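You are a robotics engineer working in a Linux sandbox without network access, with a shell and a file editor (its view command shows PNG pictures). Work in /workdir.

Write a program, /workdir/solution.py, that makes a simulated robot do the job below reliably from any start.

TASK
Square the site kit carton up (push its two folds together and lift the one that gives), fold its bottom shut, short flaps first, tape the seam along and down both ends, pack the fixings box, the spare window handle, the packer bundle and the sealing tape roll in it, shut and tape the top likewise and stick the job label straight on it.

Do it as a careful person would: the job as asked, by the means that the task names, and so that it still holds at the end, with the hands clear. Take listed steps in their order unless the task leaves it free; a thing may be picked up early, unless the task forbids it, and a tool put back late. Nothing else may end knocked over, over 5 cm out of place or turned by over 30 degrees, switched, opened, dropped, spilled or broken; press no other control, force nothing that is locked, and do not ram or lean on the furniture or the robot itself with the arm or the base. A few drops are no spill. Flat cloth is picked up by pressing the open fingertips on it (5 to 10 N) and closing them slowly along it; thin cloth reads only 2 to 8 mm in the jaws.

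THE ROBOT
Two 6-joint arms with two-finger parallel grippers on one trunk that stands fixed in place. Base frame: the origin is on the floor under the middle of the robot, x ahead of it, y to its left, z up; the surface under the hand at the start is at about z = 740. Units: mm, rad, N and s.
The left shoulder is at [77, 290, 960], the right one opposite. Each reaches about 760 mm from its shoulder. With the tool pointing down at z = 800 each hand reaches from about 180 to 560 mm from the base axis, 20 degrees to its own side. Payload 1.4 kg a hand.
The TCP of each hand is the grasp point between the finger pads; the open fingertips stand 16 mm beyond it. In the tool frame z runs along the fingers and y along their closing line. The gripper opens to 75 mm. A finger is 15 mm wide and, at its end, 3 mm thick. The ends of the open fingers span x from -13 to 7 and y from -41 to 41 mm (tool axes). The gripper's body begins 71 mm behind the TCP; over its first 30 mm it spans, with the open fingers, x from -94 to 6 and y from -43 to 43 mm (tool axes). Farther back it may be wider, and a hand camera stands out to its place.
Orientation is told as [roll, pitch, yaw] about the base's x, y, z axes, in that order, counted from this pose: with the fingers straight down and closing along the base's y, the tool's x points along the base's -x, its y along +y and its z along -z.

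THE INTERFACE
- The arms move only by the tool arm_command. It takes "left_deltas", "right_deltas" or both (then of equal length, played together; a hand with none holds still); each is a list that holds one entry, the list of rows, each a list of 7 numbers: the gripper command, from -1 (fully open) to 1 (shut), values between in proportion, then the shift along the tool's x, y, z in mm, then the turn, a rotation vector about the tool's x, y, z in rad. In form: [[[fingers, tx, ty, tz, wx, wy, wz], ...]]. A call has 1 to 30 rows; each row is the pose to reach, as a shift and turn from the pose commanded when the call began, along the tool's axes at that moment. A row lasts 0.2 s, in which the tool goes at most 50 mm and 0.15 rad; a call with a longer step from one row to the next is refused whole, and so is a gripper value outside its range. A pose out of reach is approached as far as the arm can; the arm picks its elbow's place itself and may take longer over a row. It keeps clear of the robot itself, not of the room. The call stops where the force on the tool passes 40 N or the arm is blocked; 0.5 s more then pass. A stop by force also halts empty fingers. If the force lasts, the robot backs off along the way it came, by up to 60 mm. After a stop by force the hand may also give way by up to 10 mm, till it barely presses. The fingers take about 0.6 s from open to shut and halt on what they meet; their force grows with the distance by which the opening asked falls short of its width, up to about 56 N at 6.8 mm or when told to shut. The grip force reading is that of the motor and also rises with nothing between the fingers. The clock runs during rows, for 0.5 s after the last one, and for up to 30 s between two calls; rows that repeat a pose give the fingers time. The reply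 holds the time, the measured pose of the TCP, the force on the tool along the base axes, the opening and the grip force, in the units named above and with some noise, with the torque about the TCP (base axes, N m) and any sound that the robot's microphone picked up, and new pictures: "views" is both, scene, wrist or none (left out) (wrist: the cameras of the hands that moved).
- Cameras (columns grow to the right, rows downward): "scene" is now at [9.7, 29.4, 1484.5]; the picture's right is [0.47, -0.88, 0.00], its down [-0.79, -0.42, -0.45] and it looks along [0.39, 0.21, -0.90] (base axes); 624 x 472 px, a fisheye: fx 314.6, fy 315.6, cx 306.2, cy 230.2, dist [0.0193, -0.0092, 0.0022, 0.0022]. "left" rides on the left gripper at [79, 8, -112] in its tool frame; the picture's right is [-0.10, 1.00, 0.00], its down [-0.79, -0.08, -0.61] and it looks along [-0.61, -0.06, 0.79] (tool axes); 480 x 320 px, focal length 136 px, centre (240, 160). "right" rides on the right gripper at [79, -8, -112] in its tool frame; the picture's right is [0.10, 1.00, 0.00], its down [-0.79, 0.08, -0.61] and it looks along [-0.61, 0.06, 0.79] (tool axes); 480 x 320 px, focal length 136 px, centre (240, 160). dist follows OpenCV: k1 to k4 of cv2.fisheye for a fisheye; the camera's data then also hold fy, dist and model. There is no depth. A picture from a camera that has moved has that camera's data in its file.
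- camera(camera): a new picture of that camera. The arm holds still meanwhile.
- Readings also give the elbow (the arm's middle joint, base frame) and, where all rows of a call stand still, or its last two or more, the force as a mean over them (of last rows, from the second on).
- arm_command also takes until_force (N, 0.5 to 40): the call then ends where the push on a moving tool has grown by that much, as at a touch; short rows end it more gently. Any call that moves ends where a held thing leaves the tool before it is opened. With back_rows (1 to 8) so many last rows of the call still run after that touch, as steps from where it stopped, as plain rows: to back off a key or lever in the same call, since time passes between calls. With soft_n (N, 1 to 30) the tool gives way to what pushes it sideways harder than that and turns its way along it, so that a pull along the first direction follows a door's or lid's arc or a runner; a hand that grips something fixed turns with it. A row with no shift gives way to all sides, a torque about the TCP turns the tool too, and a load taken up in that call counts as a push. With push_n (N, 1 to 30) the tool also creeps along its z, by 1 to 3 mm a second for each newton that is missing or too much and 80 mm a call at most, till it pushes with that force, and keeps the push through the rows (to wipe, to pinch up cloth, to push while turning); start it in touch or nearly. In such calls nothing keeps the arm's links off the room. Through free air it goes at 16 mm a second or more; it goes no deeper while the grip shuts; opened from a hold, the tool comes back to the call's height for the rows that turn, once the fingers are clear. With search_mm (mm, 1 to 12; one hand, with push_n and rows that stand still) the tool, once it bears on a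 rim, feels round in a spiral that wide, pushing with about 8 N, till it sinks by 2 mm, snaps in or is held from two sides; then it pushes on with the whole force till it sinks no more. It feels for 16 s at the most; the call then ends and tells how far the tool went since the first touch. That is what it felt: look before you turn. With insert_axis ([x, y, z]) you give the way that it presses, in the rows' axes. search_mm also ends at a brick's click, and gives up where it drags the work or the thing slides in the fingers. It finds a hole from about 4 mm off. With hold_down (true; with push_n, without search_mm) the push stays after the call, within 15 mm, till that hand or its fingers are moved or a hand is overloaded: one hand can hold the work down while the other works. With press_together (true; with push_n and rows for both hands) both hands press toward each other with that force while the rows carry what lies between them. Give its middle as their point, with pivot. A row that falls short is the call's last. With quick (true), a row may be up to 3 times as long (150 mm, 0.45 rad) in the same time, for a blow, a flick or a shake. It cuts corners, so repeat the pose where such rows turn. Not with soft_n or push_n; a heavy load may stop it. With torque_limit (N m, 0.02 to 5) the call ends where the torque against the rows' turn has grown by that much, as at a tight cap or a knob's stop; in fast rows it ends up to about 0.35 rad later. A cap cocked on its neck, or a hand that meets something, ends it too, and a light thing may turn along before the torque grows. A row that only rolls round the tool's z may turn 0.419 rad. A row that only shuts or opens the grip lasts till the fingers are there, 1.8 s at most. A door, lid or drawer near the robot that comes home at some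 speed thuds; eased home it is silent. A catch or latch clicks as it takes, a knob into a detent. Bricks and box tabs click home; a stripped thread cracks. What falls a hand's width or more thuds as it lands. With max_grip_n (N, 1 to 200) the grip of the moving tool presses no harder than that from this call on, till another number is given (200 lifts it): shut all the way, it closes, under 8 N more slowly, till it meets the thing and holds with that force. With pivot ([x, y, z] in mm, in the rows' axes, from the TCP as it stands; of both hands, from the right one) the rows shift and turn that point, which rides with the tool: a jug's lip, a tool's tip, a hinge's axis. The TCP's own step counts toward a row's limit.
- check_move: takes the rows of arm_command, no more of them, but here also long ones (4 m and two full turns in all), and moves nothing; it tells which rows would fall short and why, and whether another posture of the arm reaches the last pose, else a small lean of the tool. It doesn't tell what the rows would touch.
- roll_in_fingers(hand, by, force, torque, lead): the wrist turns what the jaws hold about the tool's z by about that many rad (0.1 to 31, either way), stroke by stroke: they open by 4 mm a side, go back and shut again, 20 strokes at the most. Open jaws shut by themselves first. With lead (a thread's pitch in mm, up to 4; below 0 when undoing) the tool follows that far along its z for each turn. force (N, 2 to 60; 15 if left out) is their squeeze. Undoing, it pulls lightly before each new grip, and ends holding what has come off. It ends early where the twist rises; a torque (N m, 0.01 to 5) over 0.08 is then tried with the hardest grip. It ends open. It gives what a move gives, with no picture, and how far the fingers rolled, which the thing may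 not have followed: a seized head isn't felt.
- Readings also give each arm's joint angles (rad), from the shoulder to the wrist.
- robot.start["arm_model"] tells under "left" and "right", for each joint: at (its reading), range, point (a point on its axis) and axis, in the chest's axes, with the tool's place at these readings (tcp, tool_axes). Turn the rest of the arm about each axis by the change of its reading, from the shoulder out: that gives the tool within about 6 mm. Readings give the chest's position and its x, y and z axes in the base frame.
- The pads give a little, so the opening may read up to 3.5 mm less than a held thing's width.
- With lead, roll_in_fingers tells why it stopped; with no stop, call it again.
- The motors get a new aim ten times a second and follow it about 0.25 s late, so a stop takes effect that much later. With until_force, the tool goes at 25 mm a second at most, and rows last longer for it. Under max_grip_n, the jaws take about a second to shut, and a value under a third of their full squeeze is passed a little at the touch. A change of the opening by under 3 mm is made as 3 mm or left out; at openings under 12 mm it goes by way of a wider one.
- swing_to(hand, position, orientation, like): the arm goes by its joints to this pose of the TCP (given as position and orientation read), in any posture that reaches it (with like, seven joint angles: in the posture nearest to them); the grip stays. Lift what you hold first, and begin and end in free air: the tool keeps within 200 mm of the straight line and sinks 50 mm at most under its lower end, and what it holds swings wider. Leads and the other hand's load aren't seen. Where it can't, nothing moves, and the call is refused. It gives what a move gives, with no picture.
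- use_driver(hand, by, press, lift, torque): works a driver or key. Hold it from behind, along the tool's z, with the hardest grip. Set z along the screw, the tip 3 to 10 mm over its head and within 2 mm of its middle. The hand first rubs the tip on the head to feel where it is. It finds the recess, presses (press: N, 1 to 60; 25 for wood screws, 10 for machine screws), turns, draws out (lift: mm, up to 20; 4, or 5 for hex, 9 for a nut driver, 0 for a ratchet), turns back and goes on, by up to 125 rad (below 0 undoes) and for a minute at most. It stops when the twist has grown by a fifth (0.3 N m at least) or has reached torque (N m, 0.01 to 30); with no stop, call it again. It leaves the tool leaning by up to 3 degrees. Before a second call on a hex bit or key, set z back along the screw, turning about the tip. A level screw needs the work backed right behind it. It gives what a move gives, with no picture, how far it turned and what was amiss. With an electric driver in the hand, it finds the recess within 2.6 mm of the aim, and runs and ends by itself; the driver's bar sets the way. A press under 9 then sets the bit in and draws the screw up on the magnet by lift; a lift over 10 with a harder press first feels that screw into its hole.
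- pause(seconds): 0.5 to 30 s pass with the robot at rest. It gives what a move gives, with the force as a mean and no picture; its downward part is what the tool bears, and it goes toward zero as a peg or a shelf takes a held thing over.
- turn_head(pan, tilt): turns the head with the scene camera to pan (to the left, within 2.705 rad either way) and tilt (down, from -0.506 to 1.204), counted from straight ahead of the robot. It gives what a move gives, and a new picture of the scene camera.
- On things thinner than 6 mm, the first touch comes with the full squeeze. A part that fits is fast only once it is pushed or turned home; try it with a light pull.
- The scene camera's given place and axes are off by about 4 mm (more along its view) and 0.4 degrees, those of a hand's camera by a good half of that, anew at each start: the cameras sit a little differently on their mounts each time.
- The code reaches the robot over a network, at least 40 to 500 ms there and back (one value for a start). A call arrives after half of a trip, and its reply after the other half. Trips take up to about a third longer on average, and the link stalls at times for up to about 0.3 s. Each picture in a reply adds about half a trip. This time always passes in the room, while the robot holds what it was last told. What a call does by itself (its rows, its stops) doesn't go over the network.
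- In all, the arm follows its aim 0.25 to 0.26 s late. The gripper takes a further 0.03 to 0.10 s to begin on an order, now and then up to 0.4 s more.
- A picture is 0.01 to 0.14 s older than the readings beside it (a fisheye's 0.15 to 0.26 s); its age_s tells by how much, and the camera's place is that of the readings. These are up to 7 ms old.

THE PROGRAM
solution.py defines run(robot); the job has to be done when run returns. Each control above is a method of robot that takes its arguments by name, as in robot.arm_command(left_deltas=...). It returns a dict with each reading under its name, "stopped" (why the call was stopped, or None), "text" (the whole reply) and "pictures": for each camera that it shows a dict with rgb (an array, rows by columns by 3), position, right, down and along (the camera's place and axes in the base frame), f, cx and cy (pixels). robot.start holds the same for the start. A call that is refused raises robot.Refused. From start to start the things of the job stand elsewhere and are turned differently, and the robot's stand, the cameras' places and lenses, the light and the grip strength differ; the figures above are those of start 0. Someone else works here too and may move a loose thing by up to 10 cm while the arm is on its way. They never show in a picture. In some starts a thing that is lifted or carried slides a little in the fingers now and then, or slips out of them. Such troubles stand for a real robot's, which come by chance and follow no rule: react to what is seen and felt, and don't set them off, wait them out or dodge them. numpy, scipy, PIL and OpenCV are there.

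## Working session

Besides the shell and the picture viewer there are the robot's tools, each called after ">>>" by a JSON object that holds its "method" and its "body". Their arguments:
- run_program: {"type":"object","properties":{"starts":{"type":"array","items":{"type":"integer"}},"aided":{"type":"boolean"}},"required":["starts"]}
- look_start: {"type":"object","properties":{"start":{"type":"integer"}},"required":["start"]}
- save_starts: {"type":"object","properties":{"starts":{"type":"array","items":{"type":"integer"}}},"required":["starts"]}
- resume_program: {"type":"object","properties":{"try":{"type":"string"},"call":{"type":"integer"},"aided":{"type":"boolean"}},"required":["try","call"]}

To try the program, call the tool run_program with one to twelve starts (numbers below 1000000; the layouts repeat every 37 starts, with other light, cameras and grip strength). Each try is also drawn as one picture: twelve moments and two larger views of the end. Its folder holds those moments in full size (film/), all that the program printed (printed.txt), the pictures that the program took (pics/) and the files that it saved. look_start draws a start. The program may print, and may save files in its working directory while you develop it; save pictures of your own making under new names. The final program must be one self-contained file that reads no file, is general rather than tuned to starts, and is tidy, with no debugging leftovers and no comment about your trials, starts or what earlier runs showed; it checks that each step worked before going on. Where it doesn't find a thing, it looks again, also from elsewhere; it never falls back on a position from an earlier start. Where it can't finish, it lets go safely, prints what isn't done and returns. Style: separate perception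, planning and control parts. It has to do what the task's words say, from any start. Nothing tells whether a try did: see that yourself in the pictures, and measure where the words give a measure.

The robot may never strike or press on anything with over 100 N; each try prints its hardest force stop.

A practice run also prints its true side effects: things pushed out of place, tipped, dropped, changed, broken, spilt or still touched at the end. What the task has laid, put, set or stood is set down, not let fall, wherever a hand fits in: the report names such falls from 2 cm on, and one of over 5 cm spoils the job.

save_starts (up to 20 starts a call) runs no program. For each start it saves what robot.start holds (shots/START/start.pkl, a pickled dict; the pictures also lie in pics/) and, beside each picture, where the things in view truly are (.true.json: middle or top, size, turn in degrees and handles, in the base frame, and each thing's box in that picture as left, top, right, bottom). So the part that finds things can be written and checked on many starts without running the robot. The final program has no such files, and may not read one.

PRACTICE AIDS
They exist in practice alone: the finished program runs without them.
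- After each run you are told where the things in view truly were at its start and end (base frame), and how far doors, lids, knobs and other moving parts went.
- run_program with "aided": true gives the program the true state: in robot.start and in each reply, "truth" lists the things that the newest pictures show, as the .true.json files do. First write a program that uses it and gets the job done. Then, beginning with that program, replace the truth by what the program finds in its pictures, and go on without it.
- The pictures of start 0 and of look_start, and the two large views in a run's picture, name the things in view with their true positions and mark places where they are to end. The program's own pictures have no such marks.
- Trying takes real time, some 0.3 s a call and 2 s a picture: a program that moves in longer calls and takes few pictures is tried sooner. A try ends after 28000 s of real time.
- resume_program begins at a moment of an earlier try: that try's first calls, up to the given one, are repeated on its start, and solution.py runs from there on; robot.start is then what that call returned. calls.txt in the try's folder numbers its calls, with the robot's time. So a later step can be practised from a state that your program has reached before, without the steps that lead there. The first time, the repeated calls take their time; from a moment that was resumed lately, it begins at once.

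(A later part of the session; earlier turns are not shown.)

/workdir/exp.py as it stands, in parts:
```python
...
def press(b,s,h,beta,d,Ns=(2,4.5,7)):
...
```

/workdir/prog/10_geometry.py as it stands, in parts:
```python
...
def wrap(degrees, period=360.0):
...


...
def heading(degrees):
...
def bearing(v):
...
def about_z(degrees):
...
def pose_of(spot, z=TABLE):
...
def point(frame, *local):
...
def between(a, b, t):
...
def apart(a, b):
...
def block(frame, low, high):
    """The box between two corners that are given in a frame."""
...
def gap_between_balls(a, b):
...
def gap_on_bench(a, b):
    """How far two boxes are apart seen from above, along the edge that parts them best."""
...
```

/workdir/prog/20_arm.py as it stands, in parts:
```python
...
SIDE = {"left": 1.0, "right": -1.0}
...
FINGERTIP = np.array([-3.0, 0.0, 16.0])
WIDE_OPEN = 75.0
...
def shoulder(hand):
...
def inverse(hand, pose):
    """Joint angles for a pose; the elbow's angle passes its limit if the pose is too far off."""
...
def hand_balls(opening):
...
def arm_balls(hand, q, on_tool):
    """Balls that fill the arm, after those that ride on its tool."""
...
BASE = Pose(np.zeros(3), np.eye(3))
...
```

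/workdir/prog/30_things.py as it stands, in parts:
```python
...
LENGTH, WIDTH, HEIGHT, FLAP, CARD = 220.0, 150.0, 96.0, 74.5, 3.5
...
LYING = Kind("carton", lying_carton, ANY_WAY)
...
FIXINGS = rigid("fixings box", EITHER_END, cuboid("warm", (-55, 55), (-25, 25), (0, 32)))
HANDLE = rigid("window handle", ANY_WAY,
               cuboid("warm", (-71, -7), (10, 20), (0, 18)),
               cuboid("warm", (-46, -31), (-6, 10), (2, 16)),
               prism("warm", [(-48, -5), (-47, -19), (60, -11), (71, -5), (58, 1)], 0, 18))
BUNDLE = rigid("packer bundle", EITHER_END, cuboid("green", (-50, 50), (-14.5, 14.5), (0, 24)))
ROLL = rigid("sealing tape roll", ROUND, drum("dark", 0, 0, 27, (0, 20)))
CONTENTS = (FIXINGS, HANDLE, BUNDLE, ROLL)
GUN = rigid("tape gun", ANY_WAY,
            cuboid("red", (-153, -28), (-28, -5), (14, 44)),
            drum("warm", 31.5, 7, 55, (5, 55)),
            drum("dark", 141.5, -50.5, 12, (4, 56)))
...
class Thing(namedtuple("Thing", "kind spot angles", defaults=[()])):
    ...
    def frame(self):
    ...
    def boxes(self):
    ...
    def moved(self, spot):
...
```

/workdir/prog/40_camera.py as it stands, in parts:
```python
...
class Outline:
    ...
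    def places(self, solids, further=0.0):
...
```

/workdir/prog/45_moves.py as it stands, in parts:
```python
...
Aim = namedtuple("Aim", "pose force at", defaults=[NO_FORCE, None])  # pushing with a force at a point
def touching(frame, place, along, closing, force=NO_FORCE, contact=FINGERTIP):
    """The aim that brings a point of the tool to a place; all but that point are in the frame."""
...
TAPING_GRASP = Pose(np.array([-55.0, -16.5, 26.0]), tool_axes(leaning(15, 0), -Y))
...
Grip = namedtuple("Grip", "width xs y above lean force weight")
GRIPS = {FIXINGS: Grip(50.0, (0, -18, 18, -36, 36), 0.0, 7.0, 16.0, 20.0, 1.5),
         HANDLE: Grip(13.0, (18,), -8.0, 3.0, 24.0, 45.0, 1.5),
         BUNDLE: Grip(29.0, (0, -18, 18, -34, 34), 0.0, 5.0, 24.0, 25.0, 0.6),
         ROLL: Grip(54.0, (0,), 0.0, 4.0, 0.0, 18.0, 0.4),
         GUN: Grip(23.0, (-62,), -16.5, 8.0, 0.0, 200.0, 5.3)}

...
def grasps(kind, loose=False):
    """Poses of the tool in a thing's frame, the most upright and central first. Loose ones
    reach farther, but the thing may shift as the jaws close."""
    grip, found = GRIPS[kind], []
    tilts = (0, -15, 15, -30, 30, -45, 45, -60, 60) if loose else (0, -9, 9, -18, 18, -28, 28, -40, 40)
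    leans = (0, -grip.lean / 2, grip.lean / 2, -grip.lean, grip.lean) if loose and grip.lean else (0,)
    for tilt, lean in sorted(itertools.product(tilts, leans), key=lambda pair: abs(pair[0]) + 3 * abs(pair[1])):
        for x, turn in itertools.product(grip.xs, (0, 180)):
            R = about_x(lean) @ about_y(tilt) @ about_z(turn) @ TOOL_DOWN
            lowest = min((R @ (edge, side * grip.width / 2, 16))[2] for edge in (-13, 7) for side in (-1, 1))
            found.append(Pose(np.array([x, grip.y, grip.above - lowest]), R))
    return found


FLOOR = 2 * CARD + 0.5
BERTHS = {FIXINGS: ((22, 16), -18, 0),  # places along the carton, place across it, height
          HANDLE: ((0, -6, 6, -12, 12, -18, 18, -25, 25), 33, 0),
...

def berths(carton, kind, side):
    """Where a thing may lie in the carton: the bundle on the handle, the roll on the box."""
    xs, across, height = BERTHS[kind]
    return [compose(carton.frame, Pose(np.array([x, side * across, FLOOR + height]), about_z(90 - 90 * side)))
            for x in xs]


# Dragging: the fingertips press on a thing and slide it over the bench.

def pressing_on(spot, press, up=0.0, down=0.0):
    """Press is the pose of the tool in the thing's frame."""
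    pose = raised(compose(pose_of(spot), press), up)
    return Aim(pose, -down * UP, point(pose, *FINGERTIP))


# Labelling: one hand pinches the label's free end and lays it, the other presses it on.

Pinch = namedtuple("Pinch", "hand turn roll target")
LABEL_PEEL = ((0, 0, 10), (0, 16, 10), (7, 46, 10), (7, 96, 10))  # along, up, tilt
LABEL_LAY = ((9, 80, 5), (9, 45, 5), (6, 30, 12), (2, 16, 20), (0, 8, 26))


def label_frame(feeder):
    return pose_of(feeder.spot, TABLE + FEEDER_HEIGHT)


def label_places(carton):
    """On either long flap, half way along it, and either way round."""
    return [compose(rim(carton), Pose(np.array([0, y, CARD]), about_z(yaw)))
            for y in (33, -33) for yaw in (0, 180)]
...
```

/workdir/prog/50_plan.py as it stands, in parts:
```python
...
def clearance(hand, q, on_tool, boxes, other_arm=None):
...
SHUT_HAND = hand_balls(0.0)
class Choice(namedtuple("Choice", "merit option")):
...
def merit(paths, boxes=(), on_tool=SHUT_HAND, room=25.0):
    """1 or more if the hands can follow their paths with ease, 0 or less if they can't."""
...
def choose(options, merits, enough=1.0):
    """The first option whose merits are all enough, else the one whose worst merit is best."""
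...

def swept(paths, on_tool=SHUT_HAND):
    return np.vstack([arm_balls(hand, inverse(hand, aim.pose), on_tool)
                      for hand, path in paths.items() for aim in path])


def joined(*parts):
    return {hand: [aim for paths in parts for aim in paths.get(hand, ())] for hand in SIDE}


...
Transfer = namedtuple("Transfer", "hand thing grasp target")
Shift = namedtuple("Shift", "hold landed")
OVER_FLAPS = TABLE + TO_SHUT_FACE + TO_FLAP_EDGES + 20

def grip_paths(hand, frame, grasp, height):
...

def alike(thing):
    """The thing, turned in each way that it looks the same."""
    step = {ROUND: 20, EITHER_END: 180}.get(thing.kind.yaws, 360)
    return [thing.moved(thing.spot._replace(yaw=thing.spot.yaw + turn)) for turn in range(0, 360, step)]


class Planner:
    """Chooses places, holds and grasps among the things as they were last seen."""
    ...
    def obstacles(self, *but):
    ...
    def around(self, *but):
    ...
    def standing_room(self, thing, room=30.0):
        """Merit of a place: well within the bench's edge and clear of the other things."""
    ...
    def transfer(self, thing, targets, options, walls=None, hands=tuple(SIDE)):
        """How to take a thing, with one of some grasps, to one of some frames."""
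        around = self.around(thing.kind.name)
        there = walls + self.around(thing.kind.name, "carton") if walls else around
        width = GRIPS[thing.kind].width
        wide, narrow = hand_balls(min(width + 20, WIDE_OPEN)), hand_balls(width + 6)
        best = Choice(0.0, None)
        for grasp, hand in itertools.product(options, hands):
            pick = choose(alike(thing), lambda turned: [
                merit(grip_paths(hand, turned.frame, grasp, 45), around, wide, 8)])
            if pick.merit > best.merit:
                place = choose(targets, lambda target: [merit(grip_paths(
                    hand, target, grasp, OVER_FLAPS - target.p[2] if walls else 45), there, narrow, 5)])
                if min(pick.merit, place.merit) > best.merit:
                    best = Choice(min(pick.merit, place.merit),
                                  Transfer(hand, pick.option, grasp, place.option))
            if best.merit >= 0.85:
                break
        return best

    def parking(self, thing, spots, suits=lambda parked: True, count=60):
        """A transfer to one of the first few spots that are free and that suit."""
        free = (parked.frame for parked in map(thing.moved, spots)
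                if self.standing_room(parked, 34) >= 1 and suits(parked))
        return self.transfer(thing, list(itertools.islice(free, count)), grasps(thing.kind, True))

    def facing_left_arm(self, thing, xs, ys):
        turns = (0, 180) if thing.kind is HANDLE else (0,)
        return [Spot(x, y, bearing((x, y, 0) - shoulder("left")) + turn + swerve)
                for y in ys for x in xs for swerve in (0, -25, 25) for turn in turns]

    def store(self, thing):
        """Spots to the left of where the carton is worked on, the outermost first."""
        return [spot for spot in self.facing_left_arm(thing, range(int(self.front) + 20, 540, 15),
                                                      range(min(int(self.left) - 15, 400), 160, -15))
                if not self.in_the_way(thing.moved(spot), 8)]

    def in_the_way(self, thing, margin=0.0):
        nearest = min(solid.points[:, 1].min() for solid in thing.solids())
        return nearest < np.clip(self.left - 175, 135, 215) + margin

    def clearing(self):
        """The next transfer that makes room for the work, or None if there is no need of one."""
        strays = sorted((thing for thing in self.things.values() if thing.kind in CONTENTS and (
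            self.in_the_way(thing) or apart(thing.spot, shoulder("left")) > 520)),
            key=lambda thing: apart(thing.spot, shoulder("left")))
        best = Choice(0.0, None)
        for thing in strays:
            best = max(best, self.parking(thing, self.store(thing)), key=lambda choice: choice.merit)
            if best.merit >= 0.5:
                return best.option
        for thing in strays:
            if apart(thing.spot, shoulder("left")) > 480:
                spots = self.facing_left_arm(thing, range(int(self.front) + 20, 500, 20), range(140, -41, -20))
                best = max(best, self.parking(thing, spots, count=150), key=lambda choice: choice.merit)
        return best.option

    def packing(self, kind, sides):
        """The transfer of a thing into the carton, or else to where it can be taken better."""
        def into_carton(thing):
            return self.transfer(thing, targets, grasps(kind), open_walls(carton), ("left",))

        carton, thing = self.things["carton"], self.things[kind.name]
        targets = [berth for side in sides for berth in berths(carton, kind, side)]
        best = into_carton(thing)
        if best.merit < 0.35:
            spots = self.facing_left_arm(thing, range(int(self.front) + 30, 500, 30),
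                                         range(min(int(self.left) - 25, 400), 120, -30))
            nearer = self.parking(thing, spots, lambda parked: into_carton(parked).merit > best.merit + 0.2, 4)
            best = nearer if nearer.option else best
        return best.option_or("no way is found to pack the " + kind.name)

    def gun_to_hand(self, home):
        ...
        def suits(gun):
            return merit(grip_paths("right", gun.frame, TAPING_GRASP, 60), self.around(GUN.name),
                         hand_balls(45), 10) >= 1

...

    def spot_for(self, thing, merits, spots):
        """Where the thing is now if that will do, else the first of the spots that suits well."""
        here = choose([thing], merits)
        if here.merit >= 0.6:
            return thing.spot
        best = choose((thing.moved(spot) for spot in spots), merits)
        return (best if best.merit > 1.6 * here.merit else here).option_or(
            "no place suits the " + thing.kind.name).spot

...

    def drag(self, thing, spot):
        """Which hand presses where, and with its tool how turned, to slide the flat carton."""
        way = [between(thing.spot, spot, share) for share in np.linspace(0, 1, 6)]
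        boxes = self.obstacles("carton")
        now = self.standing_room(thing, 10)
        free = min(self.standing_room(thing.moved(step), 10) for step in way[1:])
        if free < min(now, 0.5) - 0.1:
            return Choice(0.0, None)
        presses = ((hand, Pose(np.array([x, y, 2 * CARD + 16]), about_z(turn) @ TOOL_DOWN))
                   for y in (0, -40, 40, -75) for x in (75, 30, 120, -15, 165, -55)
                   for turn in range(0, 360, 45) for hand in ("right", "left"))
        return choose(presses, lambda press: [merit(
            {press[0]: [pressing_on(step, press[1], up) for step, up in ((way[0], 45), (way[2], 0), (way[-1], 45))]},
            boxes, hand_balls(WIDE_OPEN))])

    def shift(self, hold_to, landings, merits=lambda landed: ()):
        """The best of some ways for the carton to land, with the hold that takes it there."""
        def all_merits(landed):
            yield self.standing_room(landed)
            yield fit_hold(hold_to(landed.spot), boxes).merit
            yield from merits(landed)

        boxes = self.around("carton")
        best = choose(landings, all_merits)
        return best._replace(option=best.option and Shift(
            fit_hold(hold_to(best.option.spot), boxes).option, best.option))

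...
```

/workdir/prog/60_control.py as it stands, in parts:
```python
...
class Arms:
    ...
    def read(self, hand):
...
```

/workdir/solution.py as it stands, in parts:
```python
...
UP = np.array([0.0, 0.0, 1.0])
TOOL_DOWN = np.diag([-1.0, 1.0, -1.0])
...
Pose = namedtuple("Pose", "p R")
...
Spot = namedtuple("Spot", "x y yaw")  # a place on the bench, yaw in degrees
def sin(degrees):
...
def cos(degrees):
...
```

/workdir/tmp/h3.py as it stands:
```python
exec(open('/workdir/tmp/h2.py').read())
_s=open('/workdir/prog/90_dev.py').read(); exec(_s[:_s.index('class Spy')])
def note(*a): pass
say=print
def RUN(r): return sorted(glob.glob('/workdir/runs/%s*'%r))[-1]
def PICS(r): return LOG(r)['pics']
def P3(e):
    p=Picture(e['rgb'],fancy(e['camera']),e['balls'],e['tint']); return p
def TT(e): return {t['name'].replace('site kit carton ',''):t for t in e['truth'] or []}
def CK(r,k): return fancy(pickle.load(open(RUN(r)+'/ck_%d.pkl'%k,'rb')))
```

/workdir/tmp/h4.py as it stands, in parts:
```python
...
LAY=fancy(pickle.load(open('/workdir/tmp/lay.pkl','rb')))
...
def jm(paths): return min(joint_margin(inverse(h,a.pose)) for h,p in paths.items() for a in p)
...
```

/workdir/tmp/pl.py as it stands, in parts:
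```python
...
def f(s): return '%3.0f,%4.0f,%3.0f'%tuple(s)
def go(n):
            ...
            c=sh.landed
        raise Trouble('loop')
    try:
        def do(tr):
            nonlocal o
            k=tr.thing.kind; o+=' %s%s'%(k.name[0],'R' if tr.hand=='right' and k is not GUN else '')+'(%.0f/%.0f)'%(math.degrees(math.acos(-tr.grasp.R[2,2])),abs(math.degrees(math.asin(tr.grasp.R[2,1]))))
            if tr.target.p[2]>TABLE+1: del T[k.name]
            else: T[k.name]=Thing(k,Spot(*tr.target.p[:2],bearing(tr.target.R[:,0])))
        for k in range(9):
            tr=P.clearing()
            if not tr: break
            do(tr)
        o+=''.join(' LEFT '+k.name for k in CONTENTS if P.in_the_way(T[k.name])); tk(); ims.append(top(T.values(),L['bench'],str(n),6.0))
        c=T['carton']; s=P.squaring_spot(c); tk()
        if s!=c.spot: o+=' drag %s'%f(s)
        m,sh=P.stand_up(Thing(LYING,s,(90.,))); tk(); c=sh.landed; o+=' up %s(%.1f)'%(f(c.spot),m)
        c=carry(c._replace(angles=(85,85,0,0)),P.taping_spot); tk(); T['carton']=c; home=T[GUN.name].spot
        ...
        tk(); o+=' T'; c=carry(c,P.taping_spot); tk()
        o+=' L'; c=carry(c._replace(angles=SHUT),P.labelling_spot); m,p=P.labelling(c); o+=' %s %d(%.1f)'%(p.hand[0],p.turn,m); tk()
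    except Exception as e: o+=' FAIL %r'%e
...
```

View /workdir/tmp/m.png

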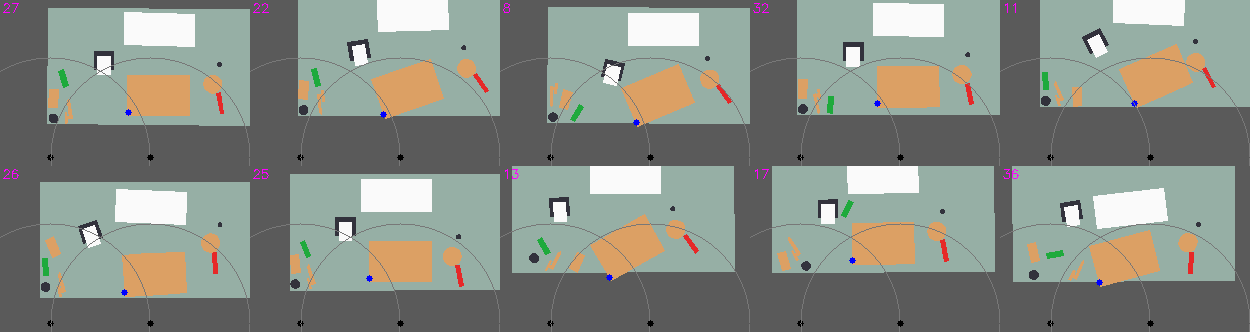

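```bash
cd /workdir; python3 - <<'E'
s=open('prog/50_plan.py').read()
a=s.index('    def parking('); b=s.index('    def in_the_way')
s=s[:a]+'''    def parking(self, thing, spots, suits=lambda parked: True, count=60):
        """A transfer to one of the first few spots that are free and that suit."""
        def free(parked):
            return (self.standing_room(parked, 14) >= 1 and all(
                gap_on_bench(finger_room(a), box) > 0 for other in others
                for a, b in ((parked, other), (other, parked)) if a.kind in GRIPS for box in b.boxes()))

        others = [other for other in self.things.values() if other.kind is not thing.kind]
        frames = (parked.frame for parked in map(thing.moved, spots) if free(parked) and suits(parked))
        return self.transfer(thing, list(itertools.islice(frames, count)), grasps(thing.kind, True))

    def facing_left_arm(self, thing, xs, ys):
        return [Spot(x, y, bearing((x, y, 0) - shoulder("left")) / 2 + turn)
                for y in ys for x in xs for turn in ((0, 180) if thing.kind is HANDLE else (0,))]

    def store(self, thing):
        """Spots to the left of where the carton is worked on, the outermost first."""
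        return [spot for spot in self.facing_left_arm(thing, range(int(self.front) + 30, 590, 15),
                                                      range(min(int(self.left) - 20, 400), 160, -12))
                if not self.in_the_way(thing.moved(spot), 8)]

'''+s[b:]
s=s.replace('''def alike(thing):''','''def finger_room(thing):
    grip = GRIPS[thing.kind]
    middle, half = np.array([grip.xs[0], grip.y, 0.0]), np.array([30, grip.width / 2 + 28, 1])
    return block(thing.frame, middle - half, middle + half)


def alike(thing):''').replace('''"left")) > 520)),''','''"left")) > 560)),''')
open('prog/50_plan.py','w').write(s)
E
cat > tmp/a.py <<'E'
exec(open('/workdir/tmp/h4.py').read())
for n,k in ((17,BUNDLE),(22,GUN),(8,GUN),(11,GUN)):
    L=LAY[n]; T=dict(L['things']); P=Planner(L['bench'],T); t=T[k.name]; R=[]
    for h in SIDE:
        for g in grasps(k,True):
            p=grip_paths(h,t.frame,g,45); m=jm(p)
            R.append((round(m,2),h,round(math.degrees(math.asin(g.R[0,2]))),g.p[0],round(min(clearance(h,inverse(h,a.pose),hand_balls(GRIPS[k].width+20),P.around(k.name)) for a in p[h]))))
    print(n,np.array(t.spot),np.array(T['carton'].spot),sorted(R,reverse=True)[:7])
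E
python3 tmp/a.py
```

```text
17 [743.7  19.  -26.3] [ 536.2 -120.8  -89.3] [(0.32, 'left', 60, np.float64(-34.0), -9), (0.3, 'left', 60, np.float64(-34.0), -11), (0.27, 'left', 60, np.float64(-34.0), -16), (0.22, 'left', 60, np.float64(-34.0), -21), (0.15, 'left', 60, np.float64(-34.0), -25), (-0.04, 'left', 60, np.float64(-18.0), -16), (-0.09, 'left', 60, np.float64(-18.0), -19)]
22 [ 570.8 -719.9   35.1] [ 443.7 -271.3  -71. ] [(-0.79, 'right', 45, np.float64(-62.0), 93), (-0.8, 'right', 60, np.float64(-62.0), 87), (-0.8, 'right', 30, np.float64(-62.0), 88), (-0.81, 'right', 45, np.float64(-62.0), 82), (-0.81, 'right', 30, np.float64(-62.0), 96), (-0.81, 'right', 15, np.float64(-62.0), 93), (-0.83, 'right', 0, np.float64(-62.0), 95)]
8 [ 505.5 -678.    33.3] [ 400.7 -276.3  -67. ] [(-0.42, 'right', 45, np.float64(-62.0), 70), (-0.42, 'right', 30, np.float64(-62.0), 72), (-0.43, 'right', 60, np.float64(-62.0), 58), (-0.43, 'right', 30, np.float64(-62.0), 71), (-0.43, 'right', 15, np.float64(-62.0), 69), (-0.44, 'right', 45, np.float64(-62.0), 73), (-0.45, 'right', 0, np.float64(-62.0), 71)]
11 [ 606.3 -592.9   29.3] [ 516.4 -265.9  -66. ] [(0.11, 'right', 60, np.float64(-62.0), -4), (0.04, 'right', 60, np.float64(-62.0), -11), (-0.21, 'right', 45, np.float64(-62.0), 15), (-0.27, 'right', 45, np.float64(-62.0), 38), (-0.27, 'right', 30, np.float64(-62.0), 37), (-0.36, 'right', 15, np.float64(-62.0), 57), (-0.39, 'right', 30, np.float64(-62.0), 66)]
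```

```bash
cd /workdir; cat tmp/fixlay.py; grep -l "lay.pkl" tmp/*.py; cat > tmp/a.py <<'E'
exec(open('/workdir/tmp/h4.py').read())
o=[]
for n in range(37):
    t=LAY[n]['things'][GUN.name]; g=point(t.frame,-62,-16.5,0); d=g-shoulder('right'); tr=[k for f in glob.glob('/workdir/shots/%d/**/*.true.json'%n,recursive=True)+glob.glob('/workdir/shots/%d/**/*.true.json'%(n+74),recursive=True) for k in [open(f).read()] if 'tape gun' in k]
    o.append('%d%s(%.0f,%.0f,%.0f r%.0f a%.0f)'%(n,'T' if tr else '',*t.spot,math.hypot(*d[:2]),t.spot.yaw-bearing(d)))
print(' '.join(o))
E
python3 tmp/a.py
```

```text
exec(open('/workdir/tmp/h4.py').read())
for n,L in LAY.items():
    th=L['things']; l=th['leaflet']
    if abs(l.spot.yaw)>8 or l.spot.x>L['bench'].spot.x+290: th['leaflet']=l.moved(Spot(L['bench'].spot.x+220,th['carton'].spot.y-50,0))
LAY[29]['things']['tape gun']=Thing(GUN,Spot(450,-620,15))
for r in sorted(glob.glob('/workdir/runs/*/ck_0.pkl')):
    try: d=fancy(pickle.load(open(r,'rb'))); n=int(r.split('start')[1].split('/')[0].split('_')[0])%37; LAY[n]=dict(things=d['job']['things'],bench=d['job']['bench'])
    except Exception as e: pass
pickle.dump(plain(LAY),open('/workdir/tmp/lay.pkl','wb'))
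tmp/fixlay.py
tmp/h4.py
tmp/mklay.py
0(501,-572,-13 r466 a23) 1(499,-453,5 r417 a30) 2T(433,-625,9 r471 a57) 3(478,-449,-3 r390 a21) 4(407,-551,14 r405 a58) 5(492,-642,1 r517 a46) 6(555,-549,-11 r500 a19) 7(581,-628,-9 r567 a27) 8(505,-678,33 r586 a80) 9(523,-563,-12 r480 a21) 10T(502,-504,-4 r436 a26) 11T(606,-593,29 r604 a63) 12(456,-639,20 r509 a67) 13(601,-476,36 r549 a60) 14(403,-625,4 r446 a54) 15(637,-615,24 r636 a58) 16T(496,-622,28 r534 a71) 17(582,-530,11 r531 a40) 18(441,-634,-12 r463 a35) 19T(415,-460,-4 r339 a27) 20(401,-521,6 r372 a48) 21(498,-475,-10 r415 a15) 22(571,-720,35 r664 a80) 23(560,-618,-2 r549 a35) 24(563,-560,-15 r510 a16) 25(431,-623,10 r469 a58) 26T(509,-669,1 r547 a46) 27T(469,-686,10 r542 a60) 28(430,-606,30 r478 a77) 29(450,-620,15 r485 a61) 30(592,-559,-3 r543 a27) 31T(487,-508,22 r449 a55) 32(525,-681,11 r577 a56) 33(592,-678,12 r626 a53) 34(633,-589,16 r610 a48) 35T(391,-570,5 r398 a52) 36(511,-530,-3 r458 a29)
```

```bash
cd /workdir; python3 - <<'E'
s=open('prog/45_moves.py').read()
s=s.replace("0.0, 5.0, 24.0, 25.0, 0.6)","0.0, 5.0, 18.0, 25.0, 0.6)").replace("-16.5, 8.0, 0.0, 200.0, 5.3)","-16.5, 10.0, 45.0, 200.0, 5.3)")
s=s.replace("leans = (0, -grip.lean / 2, grip.lean / 2, -grip.lean, grip.lean) if loose and grip.lean else (0,)","leans = np.linspace(-grip.lean, grip.lean, 2 * math.ceil(grip.lean / 12) + 1) if loose else (0,)")
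s=s.replace('''    return Aim(pose, -down * UP, point(pose, *FINGERTIP))
''','''    return Aim(pose, -down * UP, point(pose, *FINGERTIP))


def presses(thing):
    """Hands, poses of the tool in the thing's frame and openings with which it may be dragged."""
    if thing.kind is LYING:
        return [(hand, Pose(np.array([x, y, 2 * CARD + 16]), about_z(turn) @ TOOL_DOWN), WIDE_OPEN)
                for y in (0, -40, 40, -75) for x in (75, 30, 120, -15, 165, -55)
                for turn in range(0, 360, 45) for hand in ("right", "left")]
    grip, found = GRIPS[thing.kind], []
    top = max(points[:, 2].max() for _, points in thing.kind.build())
    for pitch, x, hand, roll in itertools.product((35, 45, 55, 62), grip.xs, SIDE, (1, -1)):
        out = heading(bearing(thing.frame.p - shoulder(hand)) - thing.spot.yaw)
        aim = touching(BASE, (x, grip.y, top), sin(pitch) * out - cos(pitch) * UP, roll * out)
        found.append((hand, aim.pose, 0.0))
    return found
''')
open('prog/45_moves.py','w').write(s)
s=open('prog/50_plan.py').read()
a=s.index('    def drag('); b=s.index('    def shift(')
s=s[:a]+'''    def drag(self, thing, spot):
        """Which hand presses where, and with its tool how turned, to slide a thing to a spot."""
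        def merits(drag):
            path = [pressing_on(way[k], drag.press, up) for k, up in ((0, 45), (0, 0), (2, 0), (5, 0), (5, 45))]
            yield merit({drag.hand: path}, self.obstacles(thing.kind.name), hand_balls(drag.opening), 12)

        way = [between(thing.spot, spot, share) for share in np.linspace(0, 1, 6)]
        free = min(self.standing_room(thing.moved(step), 10) for step in way[1:])
        if free < min(self.standing_room(thing, 10), 0.5) - 0.1:
            return Choice(0.0, None)
        return choose((Drag(*press, thing, spot) for press in presses(thing)), merits)

'''+s[b:]
s=s.replace('''Shift = namedtuple("Shift", "hold landed")
''','''Drag = namedtuple("Drag", "hand press opening thing spot")
Shift = namedtuple("Shift", "hold landed")
''')
a=s.index('    def clearing('); b=s.index('    def packing(')
s=s[:a]+'''    def clearing(self):
        """The next transfer or drag that makes room for the work, or None if there is none."""
        def away(thing):
            return apart(thing.spot, shoulder("left"))

        def ways():
            for thing in strays:
                yield self.parking(thing, self.store(thing))
            for thing in (thing for thing in strays if away(thing) > 500):
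                near = self.facing_left_arm(thing, range(int(self.front) + 30, 480, 20), range(140, -41, -20))
                yield self.parking(thing, near, count=150)
                for aside in (40, 20, 0, -20, 60, -40):
                    yield self.drag(thing, Spot(thing.spot.x - 110, thing.spot.y + aside, thing.spot.yaw))

        strays = sorted((thing for thing in self.things.values() if thing.kind in CONTENTS
                         and (self.in_the_way(thing) or away(thing) > 570)), key=away)
        return choose(ways(), lambda way: [way.merit], 0.5).option

'''+s[b:]
s=s.replace("return choose(ways(), lambda way: [way.merit], 0.5).option","return first_good(ways(), 0.5).option")
s=s.replace('''def swept(paths''','''def first_good(choices, enough):
    return choose(choices, lambda choice: [choice.merit], enough).option or Choice(0.0, None)


def swept(paths''')
s=s.replace('''    def spot_for(''','''    def gun_home(self, home):
        """A transfer to the gun's own place, or as little short of it as the arm's reach demands."""
        gun, out = self.things[GUN.name], bearing(pose_of(home).p - shoulder("right"))
        turn = np.clip(wrap(out - home.yaw), -1, 1)
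        spots = [Spot(*(pose_of(home).p - short * heading(out))[:2], home.yaw + 0.6 * short * turn)
                 for short in (0, 10, 20)]
        return self.transfer(gun, [pose_of(spot) for spot in spots], grasps(GUN, True), hands=("right",))

    def spot_for(''')
open('prog/50_plan.py','w').write(s)
s=open('tmp/pl.py').read()
s=s.replace('''            k=tr.thing.kind; o+=''','''            if isinstance(tr,Drag): o+=' DRAG'+tr.hand[0]; T[tr.thing.kind.name]=tr.thing.moved(tr.spot); return
            k=tr.thing.kind; o+=''').replace("o+=' L'; c=","T['carton']=c; m,tr=P.gun_home(home); do(tr); o+=' L'; c=")
s=s.replace("for k in range(9):","for k in range(10):")
open('tmp/pl.py','w').write(s)
E
OMP_NUM_THREADS=1 OPENBLAS_NUM_THREADS=1 timeout 560 python3 tmp/pl.py 22 8 32 11 13 17 36 15 33 | sed 's/ t [0-9 ]*$//'
```

```text
22 fr309 F 444,-271,-71 s(0/0) f(0/0) p(0/0) w(15/0) drag 420,-200,-70 up 420, -40,-88(1.3) >420, -40,-54(1.3) >420, -40,-24(1.3) t(34/34)383,-700, 24(1.0) end 420,  60,-12(0.5) upr 405,  40,-20(1.0) P f(18/0) w(9/0) p(9/0) s(28/0) T >450, -80,-24(1.0) t(27/22) L >435,-160,-25(1.6) l -45(1.3)
 8 fr265 F 401,-276,-67 s(0/0) w(0/0) f(0/0) p(18/18) drag 380,-200,-70 up 375, -40,-75(0.6) >360,-100,-54(0.9) >375,-160,-30(0.9) t(23/22)414,-675, 28(1.7) end 375,   0,-12(0.6) upr 375,  60,-20(1.2) P f(9/0) w(9/0) p(9/0) s(9/0) T >420, 100,-30(0.7) t(15/0) L l 30(0.8)
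32 fr315 F 483,-272,-90 s(0/0) f(0/0) w(15/0) pR(48/18) drag 460,-200,-90 up 420, -40,-88(1.2) >420, -40,-54(1.2) >420, -40,-24(1.2) t(45/0)414,-675, 28(1.7) end 420,  60,-12(0.5) upr 420,  40,-20(1.2) P f(18/0) w(9/0) p(18/0) s(28/0) T >435, -40,-19(1.3) t(30/0) L l -60(0.7)
11 fr363 F 516,-266,-66 s(0/0) p(0/0) w(0/0) f(30/0) LEFT fixings box drag 500,-200,-90 up 465, -40,-88(1.0) >450, -60,-54(0.8) >450, -20,-24(0.8) t(19/11)462,-625, 36(0.9) end 495, -20,  0(0.9) upr 465, -20,-20(1.0) P >420,   0,-20(0.3) f(28/0) w(18/0) p(18/0) s(28/0) T >450, -80,-24(0.8) t(30/0) L >480,-120,-25(1.4) l -60(1.7)
13 fr367 F 474, -98,-60 p(0/0) f(15/0) w(19/12) drag 480, -75,-80 up 465, -40,-88(1.1) >450, -20,-54(0.8) >450, -20,-24(0.8) t(30/0)516,-550, 46(1.3) end 495, -20,-12(0.9) upr 465, -20,-20(1.1) P >465,  80,-20(1.1) f(18/0) w(18/0) p(18/0) s(28/0) T >450, -20,-24(0.8) t(30/0) L l 0(1.2)
17 fr368 F 536,-121,-89 f(0/0) w(30/0) s(30/0) DRAGl p(30/0) up 465, -40,-88(1.0) >450, -20,-54(0.8) >450, -20,-24(0.8) t(15/0)493,-575, 43(1.4) end 495, -20,-12(0.9) upr 465, -20,-20(1.0) P >465,  80,-20(1.1) f(18/0) w(18/0) p(18/0) s(28/0) T >450,   0,-24(0.8) t(15/0) L l -30(1.1)
36 fr315 F 430, -73,-75 s(0/0) f(0/0) w(19/12) up 420, -40,-88(1.2) >405, -60,-54(0.9) >405, -80,-30(0.9) t(0/0)489,-550, 45(2.0) end 420,  40,-12(0.5) upr 420,  40,-10(1.2) P f(18/0) w(18/0) p(18/0) s(28/0) T >420,-100,-30(1.2) t(0/0) L l 0(1.3)
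15 fr367 F 524,-206,-98 s(0/0) p(0/0) w(15/0) f(30/0) LEFT fixings box drag 500,-200,-90 up 465, -40,-88(1.0) >465, -60,-54(0.8) >450, -20,-24(0.8) t(37/22)466,-625, 36(1.8) end 495, -20,  0(0.9) upr 465, -20,-20(1.1) P >435,   0,-20(0.6) f(8/8) f(28/0) w(18/0) p(28/0) s(28/0) T t(45/0) L >465,  20,-25(1.1) l -60(1.2)
33 fr365 F 557,-251,-122 s(0/0) f(0/0) w(15/0) p(15/0) drag 500,-200,-90 up 465, -40,-88(1.1) >450, -20,-54(0.8) >450, -20,-24(0.8) t(46/11)439,-650, 32(2.6) end 495, -20,-12(0.9) upr 465, -20,-20(1.1) P >465,  80,-20(1.1) f(18/0) w(9/0) p(28/0) s(28/0) T >450, -20,-24(0.8) t(45/0) L l -30(1.1)
```

```bash
cd /workdir
python3 - <<'E'
s=open('prog/45_moves.py').read()
a=s.index('BERTHS = {'); b=s.index('def berths')
s=s[:a]+'''BERTHS = {FIXINGS: ((10, 18, 0, 25), -19, 0),  # places along the carton, place across it, height
          HANDLE: ((0, -6, 6, -12, 12, -18, 18, -25, 25), 33, 0),
          BUNDLE: ((0,), 30, 18),  # what lies on top stays clear of the short flaps' swing
          ROLL: ((0, 8, -8, 15), -14, 32)}


'''+s[b:]
s=s.replace("ROLL: Grip(54.0, (0,), 0.0, 4.0,","ROLL: Grip(54.0, (0,), 0.0, 6.0,")
a=s.index('# Dragging'); b=s.index('# Labelling')
s=s[:a]+'''# Dragging: shut fingertips press on a thing, pitched away from the shoulder, and slide it.

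Press = namedtuple("Press", "hand place pitch roll")


def pressing_on(press, spot, up=0.0, down=0.0):
    place = point(pose_of(spot), *press.place) + up * UP
    out = heading(bearing(place - shoulder(press.hand)))
    return touching(BASE, place, sin(press.pitch) * out - cos(press.pitch) * UP, press.roll * out, -down * UP)


def press_places(thing, spot):
    """Where hands may press on a thing: both for the flat carton, so that it can be turned."""
    if thing.kind is not LYING:
        grip, top = GRIPS[thing.kind], max(points[:, 2].max() for _, points in thing.kind.build())
        return [{hand: (x, grip.y, top)} for hand in SIDE for x in grip.xs]
    yaw, middle = (thing.spot.yaw + spot.yaw) / 2, np.array([WIDTH / 2, 0, 2 * CARD])
    return [{hand: np.clip(middle + SIDE[hand] * half * heading(90 - yaw + skew) - near * heading(-yaw),
                           (-95, -105, 0), (245, 105, 9)) for hand in SIDE}
            for half, near, skew in ((125, 0, 0), (150, 20, 0), (165, 40, 10), (165, 40, 25), (125, 40, -20))]


'''+s[b:]
open('prog/45_moves.py','w').write(s)

s=open('prog/50_plan.py').read()
a=s.index('    def drag('); b=s.index('    def shift(')
s=s[:a]+'''    def drag(self, thing, spot):
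        """Which hands press where, and how pitched, to slide a thing to a spot."""
        def path(press):
            return [pressing_on(press, way[k], up) for k, up in ((0, 40), (0, 0), (2, 0), (4, 0), (4, 40))]

        def pressing(places):
            found = [choose((Press(hand, place, pitch, roll * SIDE[hand]) for pitch in (10, 22, 34, 45, 55, 62)
                             for roll in (1, -1)), lambda press: [merit({hand: path(press)}, boxes, room=12)])
                     for hand, place in places.items()]
            worst = min(choice.merit for choice in found)
            if worst > 0 and len(found) == 2:
                worst = min(worst, arms_apart(*(path(choice.option) for choice in found)) / 20)
            return Choice(worst, Drag([choice.option for choice in found], thing, spot))

        boxes = self.obstacles(thing.kind.name)
        way = [between(thing.spot, spot, share) for share in np.linspace(0, 1, 5)]
        free = min(self.standing_room(thing.moved(step), 10) for step in way[1:])
        if free < min(self.standing_room(thing, 10), 0.5) - 0.1:
            return Choice(0.0, None)
        return first_good(map(pressing, press_places(thing, spot)), 1.0)

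'''+s[b:]
s=s.replace('"hand press opening thing spot"','"presses thing spot"')
a=s.index('def swept('); b=s.index('def joined(')
s=s[:a]+'''def arms_apart(left, right):
    return min(gap_between_balls(*(arm_balls(hand, inverse(hand, aim.pose), SHUT_HAND)
                                   for hand, aim in zip(SIDE, aims))) for aims in zip(left, right))


'''+s[b:]
s=s.replace("turned.frame, grasp, 45)","turned.frame, grasp, HOVER)").replace("OVER_FLAPS = ","HOVER = 60.0\nOVER_FLAPS = ").replace("gun.frame, TAPING_GRASP, 60)","gun.frame, TAPING_GRASP, HOVER)")
open('prog/50_plan.py','w').write(s)
s=open('tmp/pl.py').read()
s=s.replace("o+=' DRAG'+tr.hand[0];","o+=' DRAG'+tr.presses[0].hand[0];").replace("o+=' drag %s'%f(s)","d=P.drag(c,s); o+=' drag %s(%.1f %s)'%(f(s),d.merit,[(p.pitch,p.roll) for p in d.option.presses])")
open('tmp/pl.py','w').write(s)
E
(OMP_NUM_THREADS=1 OPENBLAS_NUM_THREADS=1 python3 tmp/pl.py > tmp/pl.out 2>&1 &) ; sleep 1; echo started
```

```text
started
```

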